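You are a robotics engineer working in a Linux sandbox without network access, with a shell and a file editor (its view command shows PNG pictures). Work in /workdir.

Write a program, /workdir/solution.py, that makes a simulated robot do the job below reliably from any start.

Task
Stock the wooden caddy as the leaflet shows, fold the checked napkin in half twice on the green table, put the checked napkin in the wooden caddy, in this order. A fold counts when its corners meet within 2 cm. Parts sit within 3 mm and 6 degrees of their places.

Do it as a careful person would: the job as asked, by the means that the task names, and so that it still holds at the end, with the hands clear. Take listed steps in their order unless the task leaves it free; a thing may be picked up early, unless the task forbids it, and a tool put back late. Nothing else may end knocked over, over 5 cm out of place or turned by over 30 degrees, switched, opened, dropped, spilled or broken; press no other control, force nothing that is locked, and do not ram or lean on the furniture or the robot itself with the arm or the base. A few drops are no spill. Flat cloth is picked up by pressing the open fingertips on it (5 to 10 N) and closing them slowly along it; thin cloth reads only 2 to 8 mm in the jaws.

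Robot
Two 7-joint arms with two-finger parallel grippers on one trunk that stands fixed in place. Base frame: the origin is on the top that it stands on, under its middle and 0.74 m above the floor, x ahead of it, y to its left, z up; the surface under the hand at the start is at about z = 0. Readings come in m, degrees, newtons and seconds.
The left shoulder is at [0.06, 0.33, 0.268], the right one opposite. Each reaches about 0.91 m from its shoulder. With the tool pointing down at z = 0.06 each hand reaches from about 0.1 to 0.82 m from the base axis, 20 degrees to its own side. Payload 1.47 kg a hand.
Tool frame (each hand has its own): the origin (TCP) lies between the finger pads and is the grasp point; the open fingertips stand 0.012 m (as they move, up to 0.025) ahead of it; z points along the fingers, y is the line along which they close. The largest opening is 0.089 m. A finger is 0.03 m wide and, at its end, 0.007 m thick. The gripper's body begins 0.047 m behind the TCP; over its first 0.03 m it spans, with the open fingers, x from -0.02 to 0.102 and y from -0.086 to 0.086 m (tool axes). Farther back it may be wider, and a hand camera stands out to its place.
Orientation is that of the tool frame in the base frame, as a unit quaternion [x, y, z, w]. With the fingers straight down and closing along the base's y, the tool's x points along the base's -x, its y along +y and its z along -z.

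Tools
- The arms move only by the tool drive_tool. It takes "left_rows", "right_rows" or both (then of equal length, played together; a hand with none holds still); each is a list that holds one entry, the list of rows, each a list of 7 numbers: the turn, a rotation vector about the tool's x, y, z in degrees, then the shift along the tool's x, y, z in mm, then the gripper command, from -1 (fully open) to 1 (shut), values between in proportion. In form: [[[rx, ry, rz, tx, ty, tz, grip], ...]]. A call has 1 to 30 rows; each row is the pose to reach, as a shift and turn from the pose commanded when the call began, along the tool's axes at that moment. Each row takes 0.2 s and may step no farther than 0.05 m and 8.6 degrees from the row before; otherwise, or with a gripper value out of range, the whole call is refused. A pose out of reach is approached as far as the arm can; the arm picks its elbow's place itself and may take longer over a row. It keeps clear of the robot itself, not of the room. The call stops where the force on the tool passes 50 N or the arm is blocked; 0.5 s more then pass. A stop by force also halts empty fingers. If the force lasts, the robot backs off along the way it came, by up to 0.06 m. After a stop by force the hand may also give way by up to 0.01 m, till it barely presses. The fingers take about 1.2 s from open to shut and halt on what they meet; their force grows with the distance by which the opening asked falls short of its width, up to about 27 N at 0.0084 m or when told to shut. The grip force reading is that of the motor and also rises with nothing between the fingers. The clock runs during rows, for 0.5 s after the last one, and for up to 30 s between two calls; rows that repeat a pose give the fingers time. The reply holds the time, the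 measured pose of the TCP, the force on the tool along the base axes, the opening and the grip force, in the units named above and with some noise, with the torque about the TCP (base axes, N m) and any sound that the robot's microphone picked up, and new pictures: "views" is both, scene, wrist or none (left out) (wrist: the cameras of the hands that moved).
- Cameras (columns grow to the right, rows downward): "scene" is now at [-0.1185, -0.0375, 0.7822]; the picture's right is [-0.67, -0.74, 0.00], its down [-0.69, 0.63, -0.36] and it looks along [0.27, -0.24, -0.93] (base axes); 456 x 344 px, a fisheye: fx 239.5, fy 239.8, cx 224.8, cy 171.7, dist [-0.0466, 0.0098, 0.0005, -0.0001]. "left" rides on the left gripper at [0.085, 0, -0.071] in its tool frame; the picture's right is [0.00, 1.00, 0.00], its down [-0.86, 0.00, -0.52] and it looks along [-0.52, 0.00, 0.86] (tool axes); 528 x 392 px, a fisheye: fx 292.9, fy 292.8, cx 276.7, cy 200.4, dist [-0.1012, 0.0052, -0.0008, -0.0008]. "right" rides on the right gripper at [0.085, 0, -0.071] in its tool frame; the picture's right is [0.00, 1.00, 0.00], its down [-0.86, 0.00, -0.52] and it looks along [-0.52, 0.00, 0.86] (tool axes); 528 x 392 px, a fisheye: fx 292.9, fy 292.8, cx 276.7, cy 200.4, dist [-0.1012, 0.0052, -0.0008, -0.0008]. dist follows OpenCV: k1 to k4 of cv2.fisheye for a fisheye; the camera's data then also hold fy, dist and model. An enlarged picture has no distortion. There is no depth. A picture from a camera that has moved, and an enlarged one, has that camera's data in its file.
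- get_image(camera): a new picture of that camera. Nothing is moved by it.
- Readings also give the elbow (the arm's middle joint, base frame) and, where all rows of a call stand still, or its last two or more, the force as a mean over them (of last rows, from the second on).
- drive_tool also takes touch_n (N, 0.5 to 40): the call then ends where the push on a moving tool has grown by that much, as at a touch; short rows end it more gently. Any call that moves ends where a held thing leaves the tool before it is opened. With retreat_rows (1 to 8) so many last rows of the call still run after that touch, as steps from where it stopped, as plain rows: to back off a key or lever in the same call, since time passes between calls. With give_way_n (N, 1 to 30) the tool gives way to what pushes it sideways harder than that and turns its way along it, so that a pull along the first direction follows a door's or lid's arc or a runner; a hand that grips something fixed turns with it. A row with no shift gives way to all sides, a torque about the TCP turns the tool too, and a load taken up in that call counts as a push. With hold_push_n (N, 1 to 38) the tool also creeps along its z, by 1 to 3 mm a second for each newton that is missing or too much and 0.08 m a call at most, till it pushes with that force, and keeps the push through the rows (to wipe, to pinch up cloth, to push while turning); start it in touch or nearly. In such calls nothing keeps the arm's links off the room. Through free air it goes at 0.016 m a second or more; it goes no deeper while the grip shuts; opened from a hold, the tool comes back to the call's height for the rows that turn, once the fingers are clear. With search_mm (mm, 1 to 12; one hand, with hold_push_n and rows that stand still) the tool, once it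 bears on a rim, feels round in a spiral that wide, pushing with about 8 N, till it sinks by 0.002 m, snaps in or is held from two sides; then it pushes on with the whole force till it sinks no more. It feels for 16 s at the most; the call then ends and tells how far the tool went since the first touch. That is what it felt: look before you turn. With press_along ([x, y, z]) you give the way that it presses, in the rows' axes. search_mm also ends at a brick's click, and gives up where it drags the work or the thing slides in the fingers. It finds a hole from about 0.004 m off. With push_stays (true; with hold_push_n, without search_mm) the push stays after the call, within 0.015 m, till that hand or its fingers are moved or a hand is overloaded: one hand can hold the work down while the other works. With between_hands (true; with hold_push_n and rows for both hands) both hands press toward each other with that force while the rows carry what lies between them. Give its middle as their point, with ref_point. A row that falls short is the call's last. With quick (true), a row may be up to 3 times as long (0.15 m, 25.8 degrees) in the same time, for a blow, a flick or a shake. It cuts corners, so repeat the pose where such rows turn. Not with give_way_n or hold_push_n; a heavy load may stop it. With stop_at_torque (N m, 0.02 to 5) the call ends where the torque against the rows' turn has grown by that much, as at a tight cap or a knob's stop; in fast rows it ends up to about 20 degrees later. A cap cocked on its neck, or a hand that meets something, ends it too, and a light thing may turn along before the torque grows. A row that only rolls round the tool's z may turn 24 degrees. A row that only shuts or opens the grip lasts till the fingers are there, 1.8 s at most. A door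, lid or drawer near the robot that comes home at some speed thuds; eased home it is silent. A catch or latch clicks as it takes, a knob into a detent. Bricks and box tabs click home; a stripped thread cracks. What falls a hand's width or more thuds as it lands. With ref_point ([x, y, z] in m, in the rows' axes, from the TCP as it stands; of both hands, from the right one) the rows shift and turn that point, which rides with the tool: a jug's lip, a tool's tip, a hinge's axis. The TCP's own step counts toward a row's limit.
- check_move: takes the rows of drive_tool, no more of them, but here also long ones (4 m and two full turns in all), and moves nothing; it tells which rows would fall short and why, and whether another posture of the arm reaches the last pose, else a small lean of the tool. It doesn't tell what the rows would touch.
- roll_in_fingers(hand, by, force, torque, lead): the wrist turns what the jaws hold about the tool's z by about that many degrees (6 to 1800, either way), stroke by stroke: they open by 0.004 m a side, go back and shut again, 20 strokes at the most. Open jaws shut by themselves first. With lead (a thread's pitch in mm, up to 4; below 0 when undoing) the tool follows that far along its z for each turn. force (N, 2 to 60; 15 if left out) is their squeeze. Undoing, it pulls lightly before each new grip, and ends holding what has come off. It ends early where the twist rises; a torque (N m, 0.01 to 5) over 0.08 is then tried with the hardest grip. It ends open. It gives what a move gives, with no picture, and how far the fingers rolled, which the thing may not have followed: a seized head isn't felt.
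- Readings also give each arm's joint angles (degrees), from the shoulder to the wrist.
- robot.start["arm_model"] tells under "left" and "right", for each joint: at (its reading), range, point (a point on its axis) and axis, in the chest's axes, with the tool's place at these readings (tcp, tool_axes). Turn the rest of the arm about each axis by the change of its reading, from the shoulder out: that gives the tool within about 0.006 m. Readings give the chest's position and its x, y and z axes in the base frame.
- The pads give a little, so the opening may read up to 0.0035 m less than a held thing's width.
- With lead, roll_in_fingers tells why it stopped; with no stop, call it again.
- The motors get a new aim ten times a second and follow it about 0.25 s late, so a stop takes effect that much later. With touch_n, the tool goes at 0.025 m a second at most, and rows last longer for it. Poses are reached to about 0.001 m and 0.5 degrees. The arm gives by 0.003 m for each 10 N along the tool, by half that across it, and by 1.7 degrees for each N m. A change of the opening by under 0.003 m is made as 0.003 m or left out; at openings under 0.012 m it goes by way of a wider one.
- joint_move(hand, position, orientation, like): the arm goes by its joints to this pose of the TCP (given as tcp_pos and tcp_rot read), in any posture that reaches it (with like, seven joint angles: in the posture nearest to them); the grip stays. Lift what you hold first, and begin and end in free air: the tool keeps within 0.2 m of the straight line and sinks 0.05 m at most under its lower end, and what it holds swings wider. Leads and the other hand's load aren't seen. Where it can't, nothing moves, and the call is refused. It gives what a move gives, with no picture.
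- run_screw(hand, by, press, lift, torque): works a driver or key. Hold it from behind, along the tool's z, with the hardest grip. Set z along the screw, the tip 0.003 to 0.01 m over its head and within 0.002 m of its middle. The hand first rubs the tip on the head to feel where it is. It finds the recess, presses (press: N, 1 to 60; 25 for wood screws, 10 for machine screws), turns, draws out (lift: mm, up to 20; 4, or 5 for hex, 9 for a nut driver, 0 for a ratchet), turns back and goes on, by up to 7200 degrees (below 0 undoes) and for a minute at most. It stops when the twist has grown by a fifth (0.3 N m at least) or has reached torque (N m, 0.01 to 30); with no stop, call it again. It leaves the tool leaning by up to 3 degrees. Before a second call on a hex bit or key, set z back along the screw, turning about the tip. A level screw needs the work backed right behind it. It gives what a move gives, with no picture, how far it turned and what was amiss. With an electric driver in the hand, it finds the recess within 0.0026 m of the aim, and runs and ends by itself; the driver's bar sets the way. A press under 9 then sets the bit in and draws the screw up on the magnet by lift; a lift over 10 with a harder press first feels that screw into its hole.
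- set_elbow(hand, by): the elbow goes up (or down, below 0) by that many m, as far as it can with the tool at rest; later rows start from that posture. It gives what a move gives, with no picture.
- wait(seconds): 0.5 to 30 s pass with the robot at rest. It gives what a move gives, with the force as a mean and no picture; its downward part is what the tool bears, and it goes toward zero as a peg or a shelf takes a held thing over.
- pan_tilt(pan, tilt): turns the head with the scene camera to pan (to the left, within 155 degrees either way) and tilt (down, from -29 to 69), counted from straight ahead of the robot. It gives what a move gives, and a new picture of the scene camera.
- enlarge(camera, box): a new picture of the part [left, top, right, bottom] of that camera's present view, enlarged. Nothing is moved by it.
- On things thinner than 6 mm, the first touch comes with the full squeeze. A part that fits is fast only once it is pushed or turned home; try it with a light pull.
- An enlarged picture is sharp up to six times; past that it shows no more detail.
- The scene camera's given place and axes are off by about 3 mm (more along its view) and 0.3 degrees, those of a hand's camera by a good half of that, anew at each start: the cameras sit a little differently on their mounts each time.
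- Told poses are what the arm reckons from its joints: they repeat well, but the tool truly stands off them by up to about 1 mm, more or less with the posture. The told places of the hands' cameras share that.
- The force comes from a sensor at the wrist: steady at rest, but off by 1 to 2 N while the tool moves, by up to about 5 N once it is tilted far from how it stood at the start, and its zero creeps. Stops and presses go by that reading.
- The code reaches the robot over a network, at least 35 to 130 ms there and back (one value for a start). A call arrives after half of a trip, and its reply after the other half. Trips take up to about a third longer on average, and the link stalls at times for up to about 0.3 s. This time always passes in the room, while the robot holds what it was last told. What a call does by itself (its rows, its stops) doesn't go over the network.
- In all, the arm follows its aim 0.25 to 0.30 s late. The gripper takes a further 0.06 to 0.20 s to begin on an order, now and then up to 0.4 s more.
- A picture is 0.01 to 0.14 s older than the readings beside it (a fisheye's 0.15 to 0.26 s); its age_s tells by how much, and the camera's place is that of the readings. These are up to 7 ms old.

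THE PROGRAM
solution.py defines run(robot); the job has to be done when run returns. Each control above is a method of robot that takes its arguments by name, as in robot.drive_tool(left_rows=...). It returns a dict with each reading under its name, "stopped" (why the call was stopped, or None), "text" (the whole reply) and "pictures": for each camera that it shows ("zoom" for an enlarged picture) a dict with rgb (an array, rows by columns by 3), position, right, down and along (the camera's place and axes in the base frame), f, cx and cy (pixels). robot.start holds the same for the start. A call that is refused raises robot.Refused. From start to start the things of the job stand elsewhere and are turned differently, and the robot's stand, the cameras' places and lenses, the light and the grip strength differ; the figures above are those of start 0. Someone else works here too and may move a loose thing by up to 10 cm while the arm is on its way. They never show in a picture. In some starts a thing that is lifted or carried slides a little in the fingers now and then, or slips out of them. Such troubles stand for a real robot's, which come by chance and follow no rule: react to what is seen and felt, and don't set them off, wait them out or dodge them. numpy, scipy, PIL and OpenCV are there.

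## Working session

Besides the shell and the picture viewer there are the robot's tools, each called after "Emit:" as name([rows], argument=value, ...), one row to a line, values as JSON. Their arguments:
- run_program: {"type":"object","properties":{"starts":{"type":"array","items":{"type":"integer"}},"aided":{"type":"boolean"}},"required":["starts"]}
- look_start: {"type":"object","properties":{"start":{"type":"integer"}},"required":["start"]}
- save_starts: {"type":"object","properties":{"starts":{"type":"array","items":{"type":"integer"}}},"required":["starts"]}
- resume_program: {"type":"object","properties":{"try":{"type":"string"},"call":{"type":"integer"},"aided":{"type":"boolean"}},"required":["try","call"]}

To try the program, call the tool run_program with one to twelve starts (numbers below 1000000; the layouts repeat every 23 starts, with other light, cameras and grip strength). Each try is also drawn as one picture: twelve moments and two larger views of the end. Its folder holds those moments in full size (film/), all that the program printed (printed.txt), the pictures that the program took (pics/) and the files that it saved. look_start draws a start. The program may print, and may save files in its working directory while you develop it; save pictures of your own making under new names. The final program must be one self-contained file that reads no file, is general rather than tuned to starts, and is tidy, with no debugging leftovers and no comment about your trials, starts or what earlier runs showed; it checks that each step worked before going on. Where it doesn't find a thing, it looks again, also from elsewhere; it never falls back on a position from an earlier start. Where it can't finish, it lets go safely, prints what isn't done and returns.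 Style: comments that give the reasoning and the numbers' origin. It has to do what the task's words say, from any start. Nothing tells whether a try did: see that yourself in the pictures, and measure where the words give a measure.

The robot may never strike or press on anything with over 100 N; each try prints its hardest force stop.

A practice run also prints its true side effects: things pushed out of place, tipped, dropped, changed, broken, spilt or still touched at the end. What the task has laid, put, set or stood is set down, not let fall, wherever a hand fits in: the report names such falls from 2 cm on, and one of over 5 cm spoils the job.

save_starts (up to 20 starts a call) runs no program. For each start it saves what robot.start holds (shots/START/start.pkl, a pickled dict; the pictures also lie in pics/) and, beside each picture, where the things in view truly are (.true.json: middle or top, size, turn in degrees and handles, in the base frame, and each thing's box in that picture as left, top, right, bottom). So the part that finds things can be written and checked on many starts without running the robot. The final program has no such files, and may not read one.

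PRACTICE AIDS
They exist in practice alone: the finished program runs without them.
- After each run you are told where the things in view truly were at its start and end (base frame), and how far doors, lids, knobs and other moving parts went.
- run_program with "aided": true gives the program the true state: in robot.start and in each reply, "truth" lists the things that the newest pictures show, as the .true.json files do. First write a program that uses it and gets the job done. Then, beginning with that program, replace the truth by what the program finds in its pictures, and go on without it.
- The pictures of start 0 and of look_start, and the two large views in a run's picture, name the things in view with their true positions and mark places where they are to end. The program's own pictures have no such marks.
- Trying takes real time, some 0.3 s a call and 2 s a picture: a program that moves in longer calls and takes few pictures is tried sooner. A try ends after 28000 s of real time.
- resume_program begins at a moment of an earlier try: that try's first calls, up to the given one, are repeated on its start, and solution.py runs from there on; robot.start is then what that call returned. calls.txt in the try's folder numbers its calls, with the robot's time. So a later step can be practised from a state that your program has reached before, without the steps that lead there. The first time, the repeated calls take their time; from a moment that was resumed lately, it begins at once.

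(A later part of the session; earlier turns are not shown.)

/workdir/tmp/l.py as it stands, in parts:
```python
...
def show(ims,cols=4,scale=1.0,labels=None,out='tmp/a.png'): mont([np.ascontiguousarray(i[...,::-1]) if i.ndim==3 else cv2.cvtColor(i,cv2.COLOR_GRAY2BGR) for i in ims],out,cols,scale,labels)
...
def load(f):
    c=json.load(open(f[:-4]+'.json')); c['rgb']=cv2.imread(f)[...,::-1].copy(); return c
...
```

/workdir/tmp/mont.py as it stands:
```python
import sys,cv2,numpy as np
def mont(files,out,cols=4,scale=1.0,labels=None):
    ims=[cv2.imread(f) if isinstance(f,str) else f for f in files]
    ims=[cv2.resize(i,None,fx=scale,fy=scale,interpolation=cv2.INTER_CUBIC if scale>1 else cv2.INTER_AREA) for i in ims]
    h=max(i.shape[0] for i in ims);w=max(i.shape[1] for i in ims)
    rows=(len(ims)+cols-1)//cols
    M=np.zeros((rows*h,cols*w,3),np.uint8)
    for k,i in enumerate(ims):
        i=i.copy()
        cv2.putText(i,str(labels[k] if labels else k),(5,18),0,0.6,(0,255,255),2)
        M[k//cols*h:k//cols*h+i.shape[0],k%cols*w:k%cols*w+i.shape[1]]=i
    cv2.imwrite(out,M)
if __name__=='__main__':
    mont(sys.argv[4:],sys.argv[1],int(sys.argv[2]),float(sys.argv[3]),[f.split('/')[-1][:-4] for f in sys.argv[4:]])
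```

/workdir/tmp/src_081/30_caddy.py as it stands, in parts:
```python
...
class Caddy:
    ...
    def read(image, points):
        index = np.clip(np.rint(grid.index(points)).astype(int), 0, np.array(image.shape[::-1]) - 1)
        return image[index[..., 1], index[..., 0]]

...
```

```bash
cd /workdir; cat src/70_hands.py dev/aid.py dev/log.py dev/e4.py dev/full.py
```

```text
class ClothHands:
    """The ways in which the hands take hold of cloth, carry it and let it go."""

    BITE = 0.04            # cloth gathered in a pinch; much less springs out from between the pads
    PLEAT_LOSS = 0.008     # of the bite, what doesn't come to lie beyond the fingertips when it is let out
    NARROW = 0.013         # the fingers make smaller openings only by way of wider ones
    ONE_LAYER = 0.0028     # a pleat of one layer reads 1.6 to 2.5 mm in the jaws, an empty grip 0

    def __init__(self, place):
        self.place, self.rig = place, place.rig
        self.grips = {}                                     # hand: (fingertips from the carried point, orientation)

    def tips(self, routes, **options):
        """Takes the fingertips through lists of (point, orientation)."""
        stopped = self.rig.move({hand: [by_tip(*pose) for pose in route] for hand, route in routes.items()}, **options)
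        if stopped or any(np.linalg.norm(self.rig.tip(hand) - route[-1][0]) > 0.015 for hand, route in routes.items()):
            raise Trouble(stopped or "a hand doesn't reach its place")

    def look_at(self, hand, spot, facing, height=0.07):
        """A view from nearly straight above the spot, with the fingers out of the way."""
        self.tips({hand: [(at(spot, height) + 0.01 * facing, down(facing))]}, rest=2, opening=0.08)
        return self.place.look(hand)

    def holds(self, hand):
        return 0.0009 < self.rig.width(hand) < 0.02

    def pinch(self, hems, bite=BITE, layers=1, push=8):
        """Gathers all the layers at {hand: (point of a hem, facing, way out there)} and lifts them off the table.

        The outer finger starts on the bare table and sweeps the cloth against the inner one, which
        stands higher by the cloth's thickness. If either bears no load, a layer slips under it;
        so the hand leans till the push acts midway between them. Hands close in the given order."""
        rig, wide = self.rig, bite + 0.006
        rise = dict.fromkeys(hems, 0.0009 + 0.0004 * layers)

        def rot(hand, opening):
            _, facing, out = hems[hand]
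            return lean(down(facing), out, min(12, np.degrees(rise[hand] / (opening + 0.009))))

        self.tips({hand: [(at(point + (wide / 2 - bite) * out, z), rot(hand, wide)) for z in (0.06, 0.025, 0.009)]
                   for hand, (point, _, out) in hems.items()}, opening=wide, rest=2)
        free = {hand: (rig.force(hand), rig.torque(hand)) for hand in hems}
        log = {hand: [] for hand in hems}  # DEV
        for count in (8, 4, 4, 4, 4, 4):
            rig.play({hand: [(*by_tip(rig.tip(hand), rot(hand, wide)), wide)] * count for hand in hems}, hold_push_n=push)
            even = True
            for hand, (_, _, out) in hems.items():
                force, torque = rig.force(hand) - free[hand][0], rig.torque(hand) - free[hand][1]
                outward = -(torque @ left_of(out) + TIP * force @ out) / max(force[2], 4)
                log[hand] += [outward, 0]  # DEV
                if abs(outward) > 0.2 * wide:
                    rise[hand] -= 0.03 * outward            # 1 mm of rise shifts the push by about 30 mm
                    even = False
            if even:
                break
        paths, waiting = {}, 0
        for hand, (_, _, out) in hems.items():
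            tip, give = rig.tip(hand), rig.rot(hand) * rot(hand, wide).inv()
            rows = [(*by_tip(tip - (wide - opening) / 2 * out, give * rot(hand, opening)), opening)
                    for opening in np.linspace(wide, self.NARROW, int(wide / 0.0045))]
            paths[hand] = rows[:1] * waiting + rows[1:] + [(*rows[-1][:2], 0)] * 2
            waiting = len(paths[hand]) + 1
        rig.play(paths, hold_push_n=push)
        self.tips({hand: [(at(rig.tip(hand), 0.01), down(facing))] for hand, (_, facing, _) in hems.items()})
        for hand in hems: note('pinch', hand, rig.width(hand), log[hand], rise[hand])  # DEV

    def rub(self, hand, spot, facing, push, by=None):
        """Presses the fingertips on the cloth and, if told to, drags its top layer by that much."""
        rig = self.rig
        self.tips({hand: [(at(spot, z), down(facing)) for z in (0.05, 0.02, 0.008)]}, opening=self.NARROW)
        rig.stay(hand, 7, hold_push_n=push)
        if by is not None:
            rig.shift([hand], by, step=0.008, hold_push_n=push)
        rig.shift([hand], 0.05 * UP)

    def carry(self, route, turn=Rot.identity(), step=0.025, **options):
        """Takes the grips, as one body, through a list of points; a list of turns goes with it row by row."""
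        turns = [turn] * len(route) if isinstance(turn, Rot) else turn
        self.tips({hand: [(point + each.apply(offset), each * rot) for point, each in zip(route, turns)]
                   for hand, (offset, rot) in self.grips.items()}, step=step, **options)
        if not all(map(self.holds, self.grips)):
            raise Trouble("the napkin has slipped out of the fingers")

    def let_out(self, hands, lead, bite=BITE):
        """Opens with the inner fingers standing still, which lets the pleats out the way they came."""
        rig, wide = self.rig, bite + 0.01
        rig.play({hand: [(rig.pos(hand) + opening / 2 * lead, rig.rot(hand), opening)
                         for opening in [*np.linspace(self.NARROW, wide, 5), wide, wide]] for hand in hands})
        self.grips = {hand: grip for hand, grip in self.grips.items() if hand not in hands}
        self.rig.shift(hands, 0.06 * UP)

def ab(a,b,z=0.0): return np.array([(b-a)*0.70711,(a+b)*0.70711,z])
def toab(p): p=np.array(p); return np.stack([(p[...,1]-p[...,0])*0.70711,(p[...,0]+p[...,1])*0.70711],-1)
UA=ab(1,0); UB=ab(0,1)
NAMES=['white shaker','black shaker','red sauce bottle','green sauce bottle','orange sauce bottle','ranch bottle','lime juice bottle']
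def things(r):
    t=r.get('truth'); t=t.get('things',[]) if isinstance(t,dict) else t or []
    return {x['name']:x for x in t if 'centre' in x or 'own_corners' in x}
def mm(p): p=np.array(p); return np.round(1000*np.r_[toab(p),p[2:]],1).tolist()
NOTES=[]
def note(tag,*v): NOTES.append((tag,v))
TUNE={}
def T(k,d): return TUNE.get(k,d)
def stage(tag): pass
import pickle,traceback
import time; T0=time.time(); ELB=[]; LOG=[]; TR={}; RIG=[]; OUT=[]; TEXT=[]
_call=Rig.call
def call(s,tool,**kw):
    RIG[:]=[s]
    r=_call(s,tool,**kw); TR.update(things(r))
    TEXT.append((tool,{k:v for k,v in kw.items() if 'rows' not in k},[len(v[0]) for k,v in kw.items() if k.endswith('_rows')],r['text'],{h:(mm(s.pos(h)),s.read[h+'_joint angles'],s.width(h)) for h in HANDS}))
    for c,p in (r.get('pictures') or {}).items(): LOG.append((c,p,things(r),{h:(s.pos(h),s.rot(h).as_quat()) for h in HANDS}))
    if 'leant' in r['text']: say(f'LEANT@{len(TEXT)}')
    if 'short by' in r['text']: say(f'short@{len(TEXT)}')
    if tool=='drive_tool' and 'hold_push_n' not in kw and min(np.linalg.norm(s.force(h)) for h in HANDS)>4.5: say(f'TOUCH@{len(TEXT)}')
    ELB.append((toab(r.get('right_elbow',[0,0,0]))[1],len(TEXT)))
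    if 'search_mm' in kw: say('search')
    elif r.get('stopped') and 'touch_n' not in kw: say('STOP',r['stopped'][:70])
    return r
Rig.call=call
def say(*a): OUT.append(' '.join(map(str,a)))
def own(): return np.array(TR['checked napkin']['own_corners'])
def i3(v): return ','.join('%.0f'%x for x in v)
def err(p):
    if 'checked napkin' not in TR: return i3(mm(p)[:2])
    return p
def near(p):
    C=own(); k=np.argmin(np.linalg.norm(C-p,axis=1)); return f'{k}:{i3(mm(p-C[k])[:2])}'
def note(tag,*v):
    NOTES.append((tag,[vars(x) if hasattr(x,'__dict__') else x for x in v],len(LOG)))
    aided='checked napkin' in TR
    if tag=='pinch': say(f'{v[0][0]}w{v[1]*1000:.1f}[{i3(np.array(v[2])[::2]*1000)}:{v[3]*1000:.1f}]')
    elif tag=='width': say(f'D{v[0]*1000:.0f}')
    elif tag=='corner': say(f'c{v[0][0]}({v[2]:.2f} {v[4]:.2f})')
    elif tag=='end': say(f'e{v[0][0]}({near(v[1]) if aided and v[0]=="right" else ""} {v[2]:.2f} {i3(v[3][:2])})')
    elif tag=='free': say(f'f({near(v[1]) if aided else ""} {v[2]:.2f} {i3(v[4][:2])})')
    elif tag=='top': say(f't({near(v[1]) if aided else ""} {v[2]:.2f} g{i3(mm(v[3])[:2])})')
    elif tag=='halves': say('H',i3(np.ravel(v[0])*1000))
    elif tag=='patch': say(f'P({i3(v[0].size*1000)} {v[0].filled:.2f})')
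    elif tag=='mid': say('mid',i3(mm(v[1]-own()[2:].mean(0))[:2]) if aided else '')
    elif tag=='wood': say(f'W({i3(v[0].size*1000)})')
    elif tag in ('corners','stands'): pass
    else: say(tag,*v)
def stage(tag):
    if 'checked napkin' not in TR: return
    RIG[0].call('get_image',camera='scene'); C=own(); NOTES.append((tag,C,len(LOG)))
    g=max(np.linalg.norm(C[i]-C[j]) for i in range(4) for j in range(i))
    if tag=='laid' and C[:,2].max()>0.05 and np.linalg.norm(C[0]-C[3])>0.1: return
    if tag in ('pinched2','hung','laid2','over2'): say(f'\n {tag}',i3(mm(C[3]-C[0])),i3(mm(C[2]-C[1])),'J%.0f'%RIG[0].read['right_joint angles'][6],'|')
    elif tag in ('clasped','lifted'): say(tag[0].upper(),i3([1000*(C[k]-RIG[0].tip('right'))@UA for k in (3,0,2,1)]))
    elif g>0.1: say(f'\n {tag}@{len(TEXT)} {i3(mm(C[3]-C[0])[:2])} {i3(mm(C[2]-C[1])[:2])} |')
    else: say(f'\n {tag}@{len(TEXT)} '+' '.join(i3(mm(C[k]-C[1])[:2]) for k in (2,3,0))+f' M{1000*g:.0f} |')
def finish():
    print(*OUT,'elb%.0f@%d'%(1000*min(ELB)[0],min(ELB)[1]),'real',round(time.time()-T0)); pickle.dump((LOG,NOTES),open('log.pkl','wb')); pickle.dump(TEXT,open('text.pkl','wb'))
def resumed(robot):
    w=Workplace(robot); w.rig.call('wait',seconds=0.5); w.rig.call('get_image',camera='scene'); LOG.clear()
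    for h in HANDS: w.rig.opening[h]=0 if w.rig.width(h)<0.011 else w.rig.width(h)
    w.caddy=Caddy(ab(-0.5196,0.038),UA)
    return w,Folder(w)
def jaws(rig,hs=HANDS,r=75):
    for h in hs: rig.call('enlarge',camera=h,box=[277-r,235-r,277+r,235+r])
def run(robot):
    try:
        w=Workplace(robot); w.unfold_arms(); w.find_caddy(); s=Stocker(w); s.calibrate()
        v=int(abs(robot.start['left_tcp_pos'][0])*1e4+robot.start['pictures']['scene']['f']*100)%len(PARAM); TUNE.update(PARAM[v]); say(PARAM[v])
        f=Folder(w); f.stow(f.fold())
    except Trouble as e: say('TROUBLE',e)
    except Exception: say(traceback.format_exc()[-600:])
    finish()
_run=run
def run(robot):
    try: _run(robot)
    except Exception: say(traceback.format_exc()[-600:])
    finish()
```

```bash
cd /workdir; sed -n 1,240p src/80_fold.py
```

```text
class Folder(ClothHands):
    """Spreads the napkin, folds it twice and lays it in the caddy's tray.

    It works in a lane beside the caddy that runs `out` to the table's edge; `side` is to the left of that."""

    LET_OUT = ClothHands.BITE - ClothHands.PLEAT_LOSS
    DROP = NAPKIN - LET_OUT                 # how far the napkin hangs from the fingertips
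    HANDS_APART = 0.128                     # back to back, their bodies touch at about 0.118 m
    INSET = 0.025                           # of a pinch from the corner; from nearer, the corner curls when let go

    def __init__(self, place):
        super().__init__(place)
        self.near, self.far = HANDS[::-1] if place.caddy.middle[1] < 0 else HANDS       # to the caddy
        edge, self.out = self.find_edge()
        self.side = left_of(self.out)
        self.lead = SIDE[self.near] * self.side                                         # toward the caddy
        # The lane's middle at the edge. Hanging cloth billows, so it keeps 27 mm from the caddy's wall.
        self.brink = (edge @ self.out) * self.out + (
            place.caddy.tray @ self.lead - TRAY_SIZE[0] / 2 - WALL - 0.027 - NAPKIN / 2) * self.lead
        self.way_back = None                                # the points through which to lay what hangs back down

    def find_napkin(self):
        """The napkin's outline, and the head's view that shows it."""
        self.place.park()
        for pose in self.place.HEAD_POSES:
            view = self.place.look_with_head(*pose)
            outline = napkin_outline(view, Grid([0.35, 0, 0.005], (0.55, 0.8), 0.003))
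            if outline is not None:
                return outline, view
        raise Trouble("I can't find the napkin")

    def find_edge(self):
        """A point on the table's edge beyond the napkin, and the way out there."""
        outline, whole = self.find_napkin()
        for view in chain([whole], (self.place.look_with_head(*pose) for pose in self.place.HEAD_POSES)):
            edge = table_edge(view, outline.mean(0))
            if edge:
                return edge
        raise Trouble("I can't see the table's edge")

    def survey(self, around, z=0.004):
        """The rectangle round the folded napkin, from the near hand right above it."""
        for _ in range(4):
            view = self.look_at(self.near, around, -self.out, 0.17)
            outline = napkin_outline(view, Grid(at(around, z), 0.3, 0.001))
            if outline is None:
                around = self.find_napkin()[0].mean(0)
                continue
            patch = Patch(outline, self.lead)
            if apart(patch.middle, around) < 0.025:         # else the picture may cut it off
                note('patch', patch)  # DEV
                return patch
            around = patch.middle
        raise Trouble("I can't see the whole napkin from above")

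    def find_corners(self):
        """The flat corners that the head sees, the plainest first."""
        outline, whole = self.find_napkin()
        pixels = whole.pixels(outline)
        box = np.clip([pixels.min(0) - 20, pixels.max(0) + 20], 0, whole.tone.shape[1::-1]).astype(int)
        view = View(self.rig.call("enlarge", camera="scene", box=box.ravel().tolist())["pictures"]["zoom"])
        return search_corners(view, at(outline.min(0) + outline.max(0), 0.004) / 2, 0.7 * np.ptp(outline, axis=0).max(),
                              range(0, 360, 6), 2, 0.002)

    @staticmethod
    def hems(hand, corner):
        """Directions from a corner that the hand is to take: along the hem to be held, and along the side."""
        return (corner.first, corner.second)[::SIDE[hand]]

    def facing(self, hand, corner):
        """Along the held hem, from the right hand to the left."""
        return -SIDE[hand] * self.hems(hand, corner)[0]

    def choose_pair(self, corners):
        """Two corners {hand: corner} at the ends of one hem, which the stripes tell, with room for both hands."""
        def suits(hand, corner):
            return abs(self.rig.wrist_angle(hand, corner.point, self.facing(hand, corner))) < 165

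        pairs = [(left.misfit + right.misfit, left, right) for left in corners for right in corners
                 if left.stripes == (right.stripes[1], 1 - right.stripes[0]) and left.point[1] - right.point[1] > 0.18
                 and suits("left", left) and suits("right", right)]
        return dict(zip(HANDS, min(pairs, key=lambda pair: pair[0])[1:])) if pairs else None

    def approach(self, hand, corner):
        """Comes from in front with the elbow turned outward: folded up tight, it would stick out behind."""
        ahead = unit(at(corner.point - SHOULDER[hand] + [0.2, 0, 0]))
        self.rig.swing(hand, at(corner.point + 0.1 * ahead, 0.17), self.facing(hand, corner), 30 * (hand == self.near))

    def draw_out(self, hand, corner):
        """Drags the corner away from the rest by a bite's length, unless the hand would have no room there."""
        goal = corner.point - self.BITE * self.hems(hand, corner)[1]
        keep_off = [(SHOULDER[hand], 0.2), (MAST, 0.12)] + [(self.place.caddy.hole(n), 0.11) for n in range(HOLES)]
        if any(apart(goal, point) < room for point, room in keep_off):
            return False
        self.rub(hand, corner.inside(CHECK), self.facing(hand, corner), 3, goal - corner.point)
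        corner.point = goal
        return True

    def flatten(self, hand, corner):
        """Measures the corner from close by, and draws it out till its pattern shows no pleat within the bite."""
        for drags in range(3):
            view = self.look_at(hand, corner.inside(CHECK), self.facing(hand, corner))
            corner = measure_corner(view, corner.point, corner.first, 0.02, 2, stripes=[corner.stripes])
            wider = measure_corner(view, corner.point, corner.first, 0.003, 4, 4, stripes=[corner.stripes])
            note('corner', hand, corner.point, corner.misfit, wider.point, wider.misfit)  # DEV
            if corner.misfit > 0.8:
                raise Trouble("the napkin's corner isn't where I saw it")
            if wider.misfit < 0.47:
                return wider
            if drags == 2 or not self.draw_out(hand, corner):
                return corner

    def take_corner(self, hand, corner):
        for _ in range(3):
            along, inward = self.hems(hand, corner)
            self.pinch({hand: (corner.point + self.INSET * along, self.facing(hand, corner), -inward)})
            if self.holds(hand) and self.rig.width(hand) < self.ONE_LAYER:
                self.rig.shift([hand], 0.012 * UP)
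                return
            doubled = self.holds(hand)
            self.let_out([hand], -inward)
            if doubled:
                self.draw_out(hand, corner)
            corner = self.flatten(hand, corner)
        raise Trouble("I can't pinch a single corner of the napkin")

    def stretch(self):
        """Draws the held hem taut, to about 1 N; returns its length between the hands."""
        rig = self.rig

        def pull():
            return (rig.force("right") - rig.force("left")) @ self.side / 2

        slack = pull()
        while pull() - slack < 0.75 and apart(rig.pos("left"), rig.pos("right")) < NAPKIN + 0.01:
            rig.move({hand: [(rig.pos(hand) + 0.004 * SIDE[hand] * self.side, rig.rot(hand))] for hand in HANDS})
        width = apart(rig.pos("left"), rig.pos("right")) - 0.002 * (pull() - slack)   # the arms give 2 mm a newton
        self.grips = {hand: (SIDE[hand] * width / 2 * self.side, down(self.side)) for hand in HANDS}
        note('width', width)  # DEV
        return width

    def hang_up(self, width):
        """Lifts the held corners and brings them over the lane, that far apart."""
        rig, routes = self.rig, {}
        self.grips = {hand: (SIDE[hand] * width / 2 * self.side, down(self.side)) for hand in HANDS}
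        # Heaped near the edge and with its hem drawn out, it can be taken up again.
        self.way_back = self.lane([(-0.06, self.DROP + 0.03), (-0.06, self.DROP - 0.08), (0, 0.15), (-0.1, 0.1), (-0.165, 0.03)])
        for hand in HANDS:
            tip, turn = rig.tip(hand), heading(rig.facing(hand))
            goal = self.brink - 0.075 * self.out + self.grips[hand][0]
            routes[hand] = [(at(tip + part * (goal - tip), z),
                             down(way(turn + min(1, 1.6 * part) * wrap(heading(self.side) - turn))))
                            for part, z in ((0.15, 0.12), (0.35, 0.25), (1, 0.36))]
        self.tips(routes, step=0.03)

    def lane(self, way_points):
        """Points over the lane's middle, from (distance beyond the table's edge, height)."""
        return [at(self.brink + far * self.out, z) for far, z in way_points]

    def take_hem(self):
        """Ends with the napkin hanging from a taut hem."""
        corners = self.choose_pair(self.find_corners())
        if not corners:
            raise Trouble("I can't see two corners of one hem")
        for hand in (self.near, self.far):
            self.approach(hand, corners[hand])
            corners[hand] = self.flatten(hand, corners[hand])
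        for hand in (self.far, self.near):
            self.take_corner(hand, corners[hand])
        self.red_hem = corners["left"].stripes[0]
        self.red_side = {"left": corners["left"].stripes[1], "right": corners["right"].stripes[0]}
        self.hang_up(0.24)
        if abs(self.stretch() - (NAPKIN - 2 * self.INSET + 0.006)) > 0.015:      # stretched by 6 mm
            raise Trouble("the hands don't hold the two ends of one hem")

    def lay_half(self):
        """Lays the hanging napkin's lower half on the table; returns its corners, seen to lie flat."""
        drop = self.DROP
        # Hung beyond the table's edge and drawn in over it, the cloth is brushed free of folds.
        comb = [(0.025, drop + 0.045), (0.025, drop - 0.065), (-0.045, drop - 0.08), (-0.175, 0.145), (-0.285, 0.10)]
        for brushing in (comb, []) * 2:
            self.carry(self.lane(brushing + [(-0.27, 0.25), (-0.28, drop + 0.03)]), rest=5)
            # Set down at a shallow angle, its hem trails rather than tucks under. It is drawn on till
            # the spine lies just inside the edge; then the hands come back to look.
            self.carry(self.lane([(-0.26, drop + 0.005), (-0.15, drop - 0.035), (-0.04, 0.17), (0.065, 0.10),
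                                  (-0.02, 0.125)]), rest=2)
            free, flat = {}, True
            for hand in HANDS:
                due = self.brink - 0.19 * self.out + SIDE[hand] * NAPKIN / 2 * self.side
                free[hand] = corner_between(self.place.look(hand), due, [(-SIDE[hand] * self.side, 1 - self.red_hem),
                                                                         (self.out, self.red_side[hand])], 0.03)
                note('free', hand, free[hand].point, free[hand].misfit, free[hand].stripes, mm(free[hand].point - due))  # DEV
                flat &= free[hand].misfit < 0.65 and abs((free[hand].point - due) @ self.out) < 0.014
            stage('laid')  # DEV
            if flat:
                return {hand: at(corner.point) for hand, corner in free.items()}
            self.carry(self.lane([(-0.08, 0.22), (-0.12, drop + 0.045)]))
        raise Trouble("the napkin doesn't hang flat from the fingers")

    def bring_over(self, point, ahead, turn):
        """Ends a fold. Let go from 3 cm, the pleat opens in the air; from lower it jams, standing on its edge."""
        self.carry([at(point - short * ahead, z) for short, z in ((0.07, 0.09), (0.025, 0.045), (0, 0.03))], turn, 0.02, rest=1)
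        self.let_out(HANDS, ahead)

    def fold_once(self):
        """Brings the held hem over onto the free one; returns the middle of the strip."""
        self.take_hem()
        free = self.lay_half()
        hem = free["left"] - free["right"]
        turn = Rot.from_euler("z", heading(hem) - heading(self.side), degrees=True)
        middle, out = free["right"] + hem / 2, turn.apply(self.out)
        self.bring_over(middle + (self.LET_OUT - 0.002) * out + T('recess', 0.003) * self.lead, -out, turn)
        stage('fold1')  # DEV
        return middle + NAPKIN / 4 * out

    def end_corners(self, guesses, inward, back, reach):
        """The outline's corners at an end of the strip, which points `back`."""
        corners = {}
        for hand, guess in guesses.items():
            corner = corner_between(self.place.look(hand), guess, [(inward[hand], None), (-back, None)], reach, 2)
            note('end', hand, corner.point, corner.misfit, mm(corner.point - guess))  # DEV
            corners[hand] = at(corner.point)
        return corners

    def take_end(self, ends, inward, back):
        """Both hands pinch both layers at the strip's end; returns where its corners were."""
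        rig, near, far = self.rig, self.near, self.far
        # Two whole pleats read 3.9 mm or more. With less, the lower layer may be held by its very hem.
        for least in (0.0037, 0.0037, self.ONE_LAYER, self.ONE_LAYER):
            self.tips({hand: [(at(ends[hand] - 0.02 * back + 0.01 * inward[hand], 0.07), down(inward[hand]))]
                       for hand in HANDS}, rest=2, opening=0.08)
            ends = self.end_corners(ends, inward, back, 0.02)
            spare = apart(ends[near], ends[far]) - self.HANDS_APART
            if not 0.02 < spare < 0.06:
                break
            # The spine is clamped first. Else the lower layer slides sideways round it instead of rising.
            insets = {far: min(CHECK, spare - CHECK), near: CHECK}
            self.pinch({hand: (ends[hand] + inset * inward[hand], inward[hand], back) for hand, inset in insets.items()},
```

```bash
cd /workdir; sed -n 240,430p src/80_fold.py
```

```text
            self.pinch({hand: (ends[hand] + inset * inward[hand], inward[hand], back) for hand, inset in insets.items()},
                       layers=2)
            rig.shift(HANDS, 0.02 * UP, rest=1)
            # A layer that has stayed on the table sticks out beyond the outer finger.
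            beyond = at(ends[near] - 0.012 * back + 0.015 * inward[near], 0.002) + level_shifts(0.004, 5)
            left_over = cloth_share(self.place.look(near), beyond)
            note('over', '%.2f' % left_over); stage('pinched2')  # DEV
            if left_over < 0.15 and least < rig.width(near) < 0.008 and self.holds(far):
                return ends
            self.let_out(HANDS, back)
            stage('again')  # DEV
        raise Trouble("I can't pinch both layers at the end of the strip")

    def lay_end(self, ends, inward, back):
        """Hangs the strip up and trails its lower half onto the table, the other way up.

        Returns the corners of that end, and by how much its lower layer sticks out at the open side."""
        rig, near, drop, out = self.rig, self.near, self.DROP, inward[self.near]
        middle = at(rig.tip("left") + rig.tip("right")) / 2
        self.grips = {hand: (at(rig.tip(hand) - middle), down(inward[hand])) for hand in HANDS}
        due = {hand: ends[hand] - 0.118 * back for hand in HANDS}       # that far the way below drags it

        def along(way_points):
            return [at(middle - ahead * back, z) for ahead, z in way_points]

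        self.way_back = along([(0.38, drop + 0.05), (0.35, drop), (0.25, drop - 0.04), (0.15, 0.16), (0.06, 0.07), (0.02, 0.03)])
        self.carry(along([(0.015, 0.05), (0.04, 0.2)]))
        # The layers settle a little better each time that they hang.
        for allowed in (0.005, 0.007, 0.009, 0.011, 0.012):
            self.carry(along([(0, drop + 0.03)]), rest=5)
            stage('hung')  # DEV
            self.carry(along([(0.02, drop + 0.005), (0.14, drop - 0.035), (0.25, 0.17), (0.345, 0.10), (0.26, 0.125)]), rest=2)
            free = self.end_corners(due, inward, back, 0.035)
            view = self.place.look(near)
            # Only its pattern shows the top layer's corner, which lies somewhere inside the outline's.
            top = corner_between(view, free[near] + 0.01 * (out - back),
                                 [(-back, 1 - self.red_hem), (out, self.red_side[near])], 0.014, 4, 8, rim=0)
            free[near] = at(top.point)
            beside = lattice([top.point], np.linspace(-0.04, -0.02, 5)[:, None] * back, np.linspace(-0.04, 0, 81)[:, None] * out)
            stray = 0.04 * cloth_share(view, beside)
            note('top', near, top.point, top.misfit, at(due[near] - top.point)); note('stray', '%.1f' % (stray * 1000)); stage('laid2')  # DEV
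            if stray < allowed and top.misfit < 0.65 and max(apart(free[hand], due[hand]) for hand in HANDS) < 0.03:
                return free, stray
            self.carry(along([(0.2, 0.2), (0.1, drop + 0.03)]))
        raise Trouble("the strip doesn't lie flat")

    def fold_again(self, around):
        """Like the first fold, from the strip's far end; returns the middle of the packet."""
        rig, near, far = self.rig, self.near, self.far
        self.tips({far: [(at(rig.tip(far), 0.14), rig.rot(far)),
                         (at(around + 0.26 * self.out - 0.06 * self.lead, 0.17), down(-self.lead))],
                   near: [(at(rig.tip(near), 0.14), rig.rot(near)), (at(around, 0.17), down(-self.out))]})
        rig.swing(far, at(around + 0.24 * self.out - 0.1 * self.lead, 0.2), -self.out)
        strip = self.survey(around)
        # Layers that miss each other by 2 cm make the outline that much longer, or half as much wider.
        # The spine's loop stands up at the ends, which adds 1 cm to the length in the picture.
        if np.any(np.abs(strip.size - [NAPKIN + 0.01, NAPKIN / 2]) > [0.02, 0.01]) or strip.filled < 0.87:
            raise Trouble("the corners of the first fold don't meet")
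        back = -strip.along
        out = left_of(back) * np.sign(left_of(back) @ self.out)
        inward = {near: out, far: -out}                     # back to back, the hands' bodies have room
        ends = {hand: strip.middle + NAPKIN / 2 * back - strip.size[1] / 2 * inward[hand] for hand in HANDS}
        rig.swing(near, at(ends[near] - 0.08 * back + 0.02 * out, 0.2), out, 30)
        ends = self.take_end(ends, inward, back)
        free, stray = self.lay_end(ends, inward, back)
        turn = Rot.from_euler("z", heading(free[far] - free[near]) - heading(ends[far] - ends[near]), degrees=True)
        ahead, out = turn.apply(back), turn.apply(out)
        # The held corners stand 10 mm beside the fingertips' middle, and go midway between the two below.
        self.bring_over(free[near] + (0.01 - stray / 2) * out - 0.039 * ahead - turn.apply(self.grips[near][0]), ahead, turn)
        stage('fold2')  # DEV
        self.tips({far: [(at(rig.tip(far) + 0.15 * out, 0.17), down(-out))]})
        around = (free[near] + free[far]) / 2 - NAPKIN / 4 * ahead
        rig.go(near, at(rig.pos(near), 0.22))
        rig.swing(near, at(around, 0.2), -self.out)
        return around

    def put_down(self):
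        """Trails what hangs from the hands back onto the lane, the way up that it was, and lets go."""
        rig = self.rig
        if len(self.grips) == 2:
            with suppress(Trouble):
                self.carry([at((rig.tip("left") + rig.tip("right")) / 2, self.DROP + 0.045)] + self.way_back)
            self.let_out(HANDS, unit(at(self.way_back[-1] - self.way_back[0])))
        self.grips = {}
        rig.play({hand: [(rig.pos(hand), rig.rot(hand), 0.05)] * 4 for hand in HANDS})
        self.place.park()

    def open_out(self, around):
        """Undoes the first fold. Fingers that both stand on the strip gather its top layer alone."""
        rig, out = self.rig, self.out
        rig.swing(self.near, at(around, 0.22), -out)
        strip = self.survey(around)
        for hand in (self.near, self.far):
            along = -SIDE[hand] * self.side
            corner = strip.outline[np.argmin(strip.outline @ (0.5 * along + out))]
            rig.swing(hand, at(corner + 0.1 * out, 0.19), self.side, 30 * (hand == self.near))
            for depth in T('depths', (0.03, 0.02, 0.04)):
                view = self.look_at(hand, corner + CHECK * (along + out), self.side)
                corner = corner_between(view, corner, [(along, None), (out, None)], 0.02, 2).point
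                self.pinch({hand: (corner + 0.03 * along + depth * out, self.side, -out)})
                stage('opening')  # DEV
                if self.holds(hand) and rig.width(hand) < self.ONE_LAYER:
                    break
                rig.shift([hand], 0.02 * UP)
                self.let_out([hand], -out)
            else:
                raise Trouble("I can't open the napkin out again")
        self.hang_up(0.24)
        self.stretch()
        self.put_down()
        stage('opened')  # DEV

    def fold(self):
        """Folds twice, and starts afresh if that goes wrong; returns the middle of the packet."""
        strip = None
        for attempts_left in reversed(range(T('attempts', 4))):
            try:
                if strip is not None:
                    self.open_out(strip)
                    strip = None
                strip = self.fold_once()
                return self.fold_again(strip)
            except Trouble as trouble:
                note('AFRESH', trouble)  # DEV
                if not attempts_left:
                    raise
                self.put_down()

    def look_at_tray(self):
        """A view of the caddy from above, which also tells where it stands now."""
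        place = self.place
        for aside in (0, 0.08, -0.08):
            view = self.look_at(self.near, place.caddy.tray + aside * place.caddy.along, -self.out, 0.2)
            caddy = find_tray(view, place.caddy)
            if caddy:
                note('tray', mm(caddy.tray - place.caddy.tray), '%.1f' % (heading(caddy.along) - heading(place.caddy.along)))  # DEV
                place.caddy = caddy
                return view
        raise Trouble("I can't see the caddy's tray")

    def take_packet(self, around, bite):
        """Pinches its crease, which encloses all its layers; returns the way out there."""
        hand = self.near
        # Toward the closed side, the spine keeps the sheets from sliding on each other.
        for aside in T('asides', (0.03, 0.045, 0.015, 0.055)):
            packet = self.survey(around, 0.006)
            if packet.size.max() > NAPKIN / 2 + 0.035:
                raise Trouble("the napkin has come unfolded")
            around, lead = packet.middle, packet.along
            facing = left_of(lead) * -np.sign(left_of(lead) @ self.out)
            spot = around - aside * facing
            self.pinch({hand: (spot + packet.reach(spot, lead) * lead, facing, lead)}, bite, 4)
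            self.place.look(hand); stage('pinched')  # DEV
            if self.rig.width(hand) > 0.004:                # less is the outer sheet alone
                self.grips = {hand: (-aside * facing, down(facing))}
                return lead
            self.rig.shift([hand], 0.02 * UP)
            self.let_out([hand], lead, bite)
            stage('again2')  # DEV
        raise Trouble("I can't pinch all the layers of the folded napkin")

    def stow(self, around):
        """Trails the packet over the caddy's wall into the tray."""
        place, hand, bite = self.place, self.near, 0.06
        self.look_at_tray()
        lead = self.take_packet(around, bite)
        self.rig.shift([hand], 0.01 * lead + 0.04 * UP, step=0.025)
        # The pleat, let out, brings the packet's middle onto the tray's.
        into = place.caddy.along * np.sign(place.caddy.along @ lead)
        end = place.caddy.tray + (NAPKIN / 4 - bite + self.PLEAT_LOSS) * into
        turn = Rot.from_euler("z", heading(into) - heading(lead), degrees=True)
        self.carry([at(end - short * into, z) for short, z in ((0.235, 0.075), (0.145, 0.075), (0.06, 0.05), (0, 0.02))],
                   turn, 0.02, rest=2)
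        self.let_out([hand], into, bite)
        stage('tray')  # DEV
        view, caddy = self.look_at_tray(), place.caddy
        outline = napkin_outline(view, Grid(at(caddy.tray, 0.012), 0.25, 0.001))
        note('room', mm(outline.mean(0) - caddy.tray), np.round(1000 * (np.array(TRAY_SIZE) / 2 - np.abs((outline - caddy.tray) @ np.array([caddy.along, caddy.front]).T).max(0))), Patch(outline, into).size.round(3))  # DEV
        if outline is None or np.any(np.abs((outline - caddy.tray) @ np.array([caddy.along, caddy.front]).T)
                                     > np.array(TRAY_SIZE) / 2 + WALL):
            raise Trouble("the napkin doesn't lie within the tray")
        if Patch(outline, into).size.max() > NAPKIN / 2 + 0.035:
            raise Trouble("the napkin has come unfolded")
```

```bash
cd /workdir; cat tmp/w.py tmp/n.py tmp/s.py tmp/l.py; ls runs | tail -30; cat runs/086_start67/printed.txt; cat runs/086_start103/printed.txt
```

```text
# montage of the hand pictures of the newest (or given) run: w.py run cols scale [first last]
exec(open('tmp/l.py').read())
import os
r=sys.argv[1] if sys.argv[1]!='-' else sorted(os.listdir('runs'))[-1]
LOG,N=pickle.load(open(f'runs/{r}/log.pkl','rb')); a,b=(int(sys.argv[4]),int(sys.argv[5])) if len(sys.argv)>4 else (0,999)
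idx=[i for i in range(len(LOG)) if LOG[i][0]!='scene'][a:b]
show([np.clip(LOG[i][1]['rgb']*1.3,0,255).astype(np.uint8) for i in idx],int(sys.argv[2]),float(sys.argv[3]),[f'{i} {LOG[i][0]} '+' '.join(t for t,v,k in N if k==i+1) for i in idx])
# n.py runs(comma, glob) tags(comma) cols scale [crop]: hand pictures tied to notes with these tags
exec(open('tmp/l.py').read())
ims=[];lab=[]
for pat in sys.argv[1].split(','):
  for d in sorted(glob.glob(f'runs/{pat}*')):
    LOG,N=pickle.load(open(d+'/log.pkl','rb'))
    seen=set()
    for t,v,k in N:
        if t in sys.argv[2].split(','):
            i=k-1
            while i>=0 and (LOG[i][0]=='scene' or (isinstance(v,list) and len(v) and isinstance(v[0],str) and v[0] in('left','right') and LOG[i][0]!=v[0])): i-=1
            if i in seen: continue
            seen.add(i); im=np.clip(LOG[i][1]['rgb']*1.3,0,255).astype(np.uint8)
            if len(sys.argv)>5: x0,y0,x1,y1=map(int,sys.argv[5].split(',')); im=im[y0:y1,x0:x1]
            ims.append(im); lab.append(f'{d[-2:]} {i} {LOG[i][0][0]} {t}')
show(ims,int(sys.argv[3]),float(sys.argv[4]),lab)
# s.py runs tags cols scale crop cam [offset]: the last picture of that camera before each stage/note tag
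exec(open('tmp/l.py').read())
ims=[];lab=[]
for pat in sys.argv[1].split(','):
  for d in sorted(glob.glob(f'runs/{pat}*')):
    LOG,N=pickle.load(open(d+'/log.pkl','rb'))
    for t,v,k in N:
      for spec in sys.argv[2].split(','):
        tag,cam=spec.split(':')
        if t==tag:
            i=k-1
            while i>=0 and LOG[i][0][0]!=cam: i-=1
            im=np.clip(LOG[i][1]['rgb']*1.4,0,255).astype(np.uint8)
            if len(sys.argv)>5: x0,y0,x1,y1=map(int,sys.argv[5].split(',')); im=im[y0:y1,x0:x1]
            ims.append(im); lab.append(f'{d[-2:]} {i} {cam} {t}')
show(ims,int(sys.argv[3]),float(sys.argv[4]),lab)
import pickle,glob,sys,cv2,numpy as np
sys.path.insert(0,'/workdir/tmp')
from mont import mont
np.set_printoptions(precision=2,suppress=True,linewidth=170)
def src(*names):
    return ''.join(open(f).read() for f in sorted(glob.glob('/workdir/src/*.py')))+open('/workdir/dev/aid.py').read()
exec(src())
def logs(pat='runs/02[45]_*'):
    return {f.split('/')[1]:pickle.load(open(f,'rb')) for f in sorted(glob.glob(pat+'/log.pkl'))}
def show(ims,cols=4,scale=1.0,labels=None,out='tmp/a.png'): mont([np.ascontiguousarray(i[...,::-1]) if i.ndim==3 else cv2.cvtColor(i,cv2.COLOR_GRAY2BGR) for i in ims],out,cols,scale,labels)
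import json
def load(f):
    c=json.load(open(f[:-4]+'.json')); c['rgb']=cv2.imread(f)[...,::-1].copy(); return c
def get(l,tag,i=0): return [x for x in l if x[0]==tag][i]
081_start86
081_start87
081_start88
081_start89
081_start90
082_start100
082_start91
082_start92
082_start93
082_start94
082_start95
082_start96
082_start97
082_start98
082_start99
083_start100
084_start100
085_start100
086_start100
086_start101
086_start102
086_start103
086_start67
086_start69
086_start70
086_start79
086_start81
086_start93
086_start94
086_start97
{'attempts': 1, 'recess': 0.006} cr(0.34 0.76) cr(0.20 0.45) cl(0.22 0.60) lw2.4[5:1.3] rw2.0[23,1:0.6] D284 f(0:4,3 0.31 -23,2) f(1:-8,-42 1.36 8,33) f(0:3,4 0.29 -22,3) f(1:-9,-44 1.36 9,31) f(0:3,3 0.29 -26,2) f(1:-7,-48 1.31 10,34) f(0:2,3 0.27 -24,5) f(1:-1,-56 1.14 29,35) AFRESH the napkin doesn't hang flat from the fingers TROUBLE the napkin doesn't hang flat from the fingers elb-322@63 real 366
{'attempts': 1, 'recess': 0.006} cr(0.32 0.78) cr(0.20 0.43) cl(0.21 0.62) lw2.1[8:1.3] rw2.1[16,-2:0.8] D288 f(0:3,-3 0.33 -32,0) f(1:16,-50 2.15 26,39) f(0:3,-2 0.29 -33,1) f(1:15,-49 2.01 25,39) f(0:2,-2 0.27 -32,2) f(1:14,-47 1.87 23,39) f(0:3,-2 0.27 -30,0) f(1:-4,-54 1.48 31,35) AFRESH the napkin doesn't hang flat from the fingers TROUBLE the napkin doesn't hang flat from the fingers elb-323@64 real 367
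```

```bash
cd /workdir; python3 tmp/w.py 086_start67 4 0.75 2 14; ls runs/086_start67 runs/086_start67/film
```

```text
runs/086_start67:
calls.txt
film
film.png
log.pkl
pics
printed.txt
solution.py
text.pkl

runs/086_start67/film:
00_0s.png
01_11s.png
02_27s.png
03_33s.png
04_45s.png
05_63s.png
06_80s.png
07_92s.png
08_108s.png
09_123s.png
10_132s.png
11_148s.png
```

View /workdir/tmp/a.png

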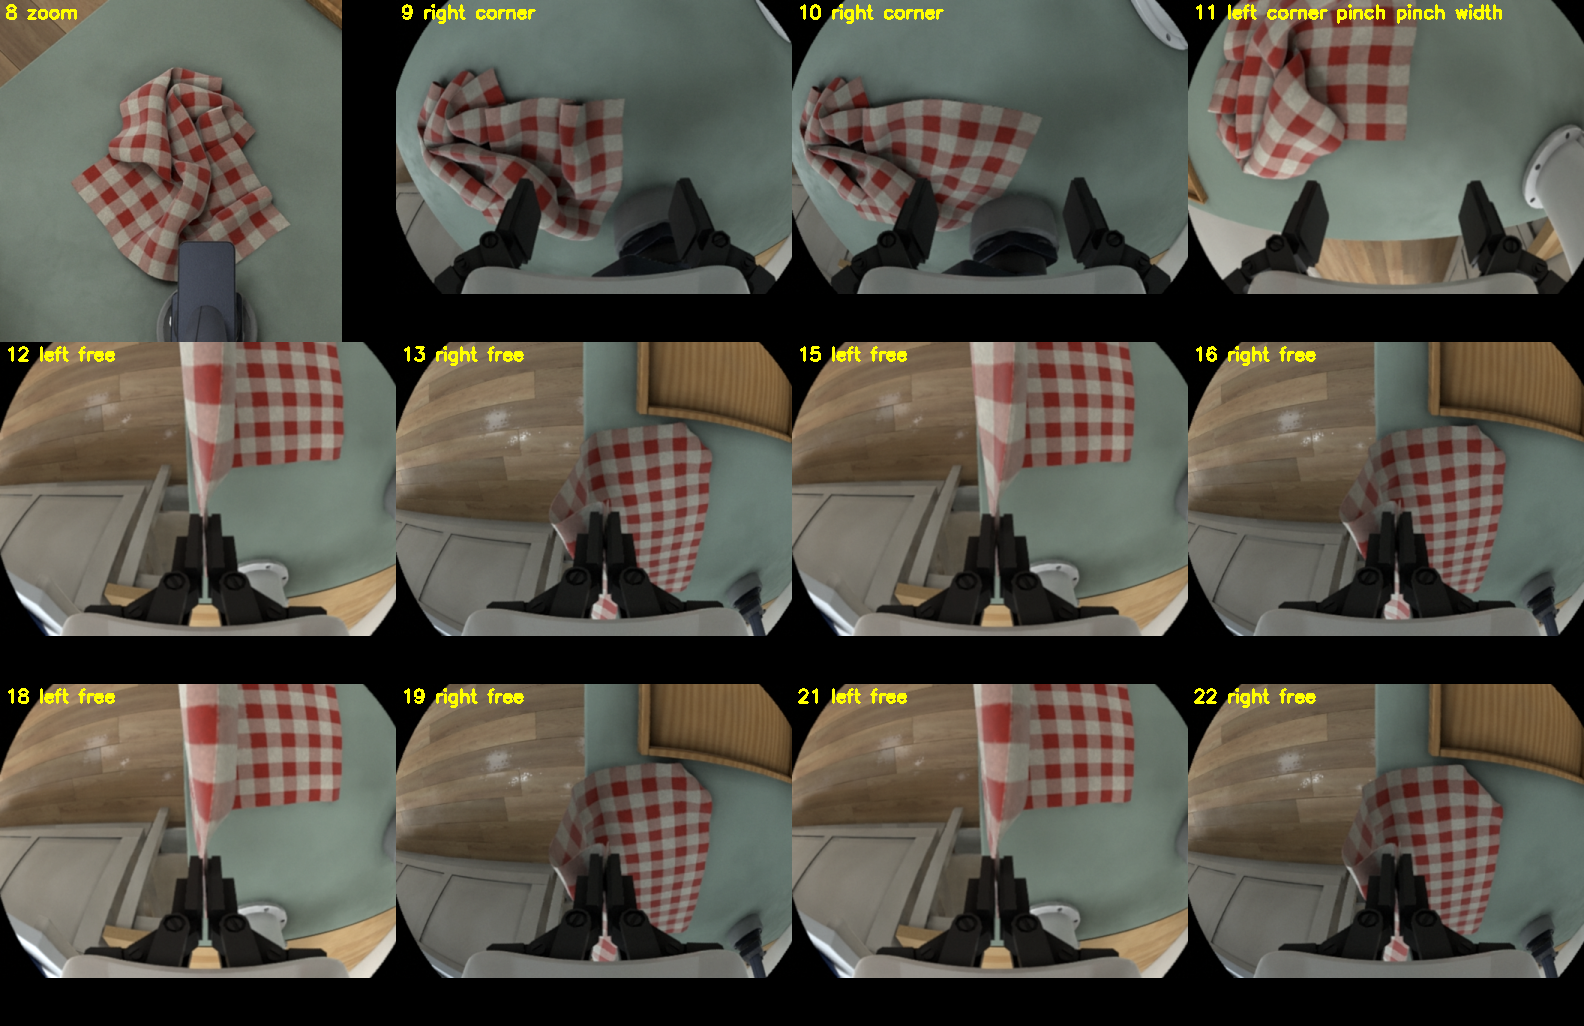

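```bash
cd /workdir; python3 - <<'E'
exec(open('tmp/l.py').read())
ims=[];lab=[]
for r in ['086_start67','086_start103','086_start100','086_start81','086_start97','086_start93','086_start79','086_start69']:
    LOG,N=pickle.load(open(f'runs/{r}/log.pkl','rb'))
    for t,v,k in N:
        if t=='free' and v[0]=='right':
            ims.append(np.clip(LOG[k-1][1]['rgb']*1.3,0,255).astype(np.uint8)[40:392,150:500]); lab.append(r[-3:]); break
show(ims,4,1.1,lab)
E
python3 - <<'E'
import cv2,glob,numpy as np
fs=sorted(glob.glob('/workdir/runs/086_start67/film/*.png'))[5:11]
ims=[cv2.imread(f) for f in fs]; print(ims[0].shape)
cv2.imwrite('/workdir/tmp/b.png',np.vstack([np.hstack(ims[:3]),np.hstack(ims[3:])]))
E
```

```text
(400, 640, 3)
```

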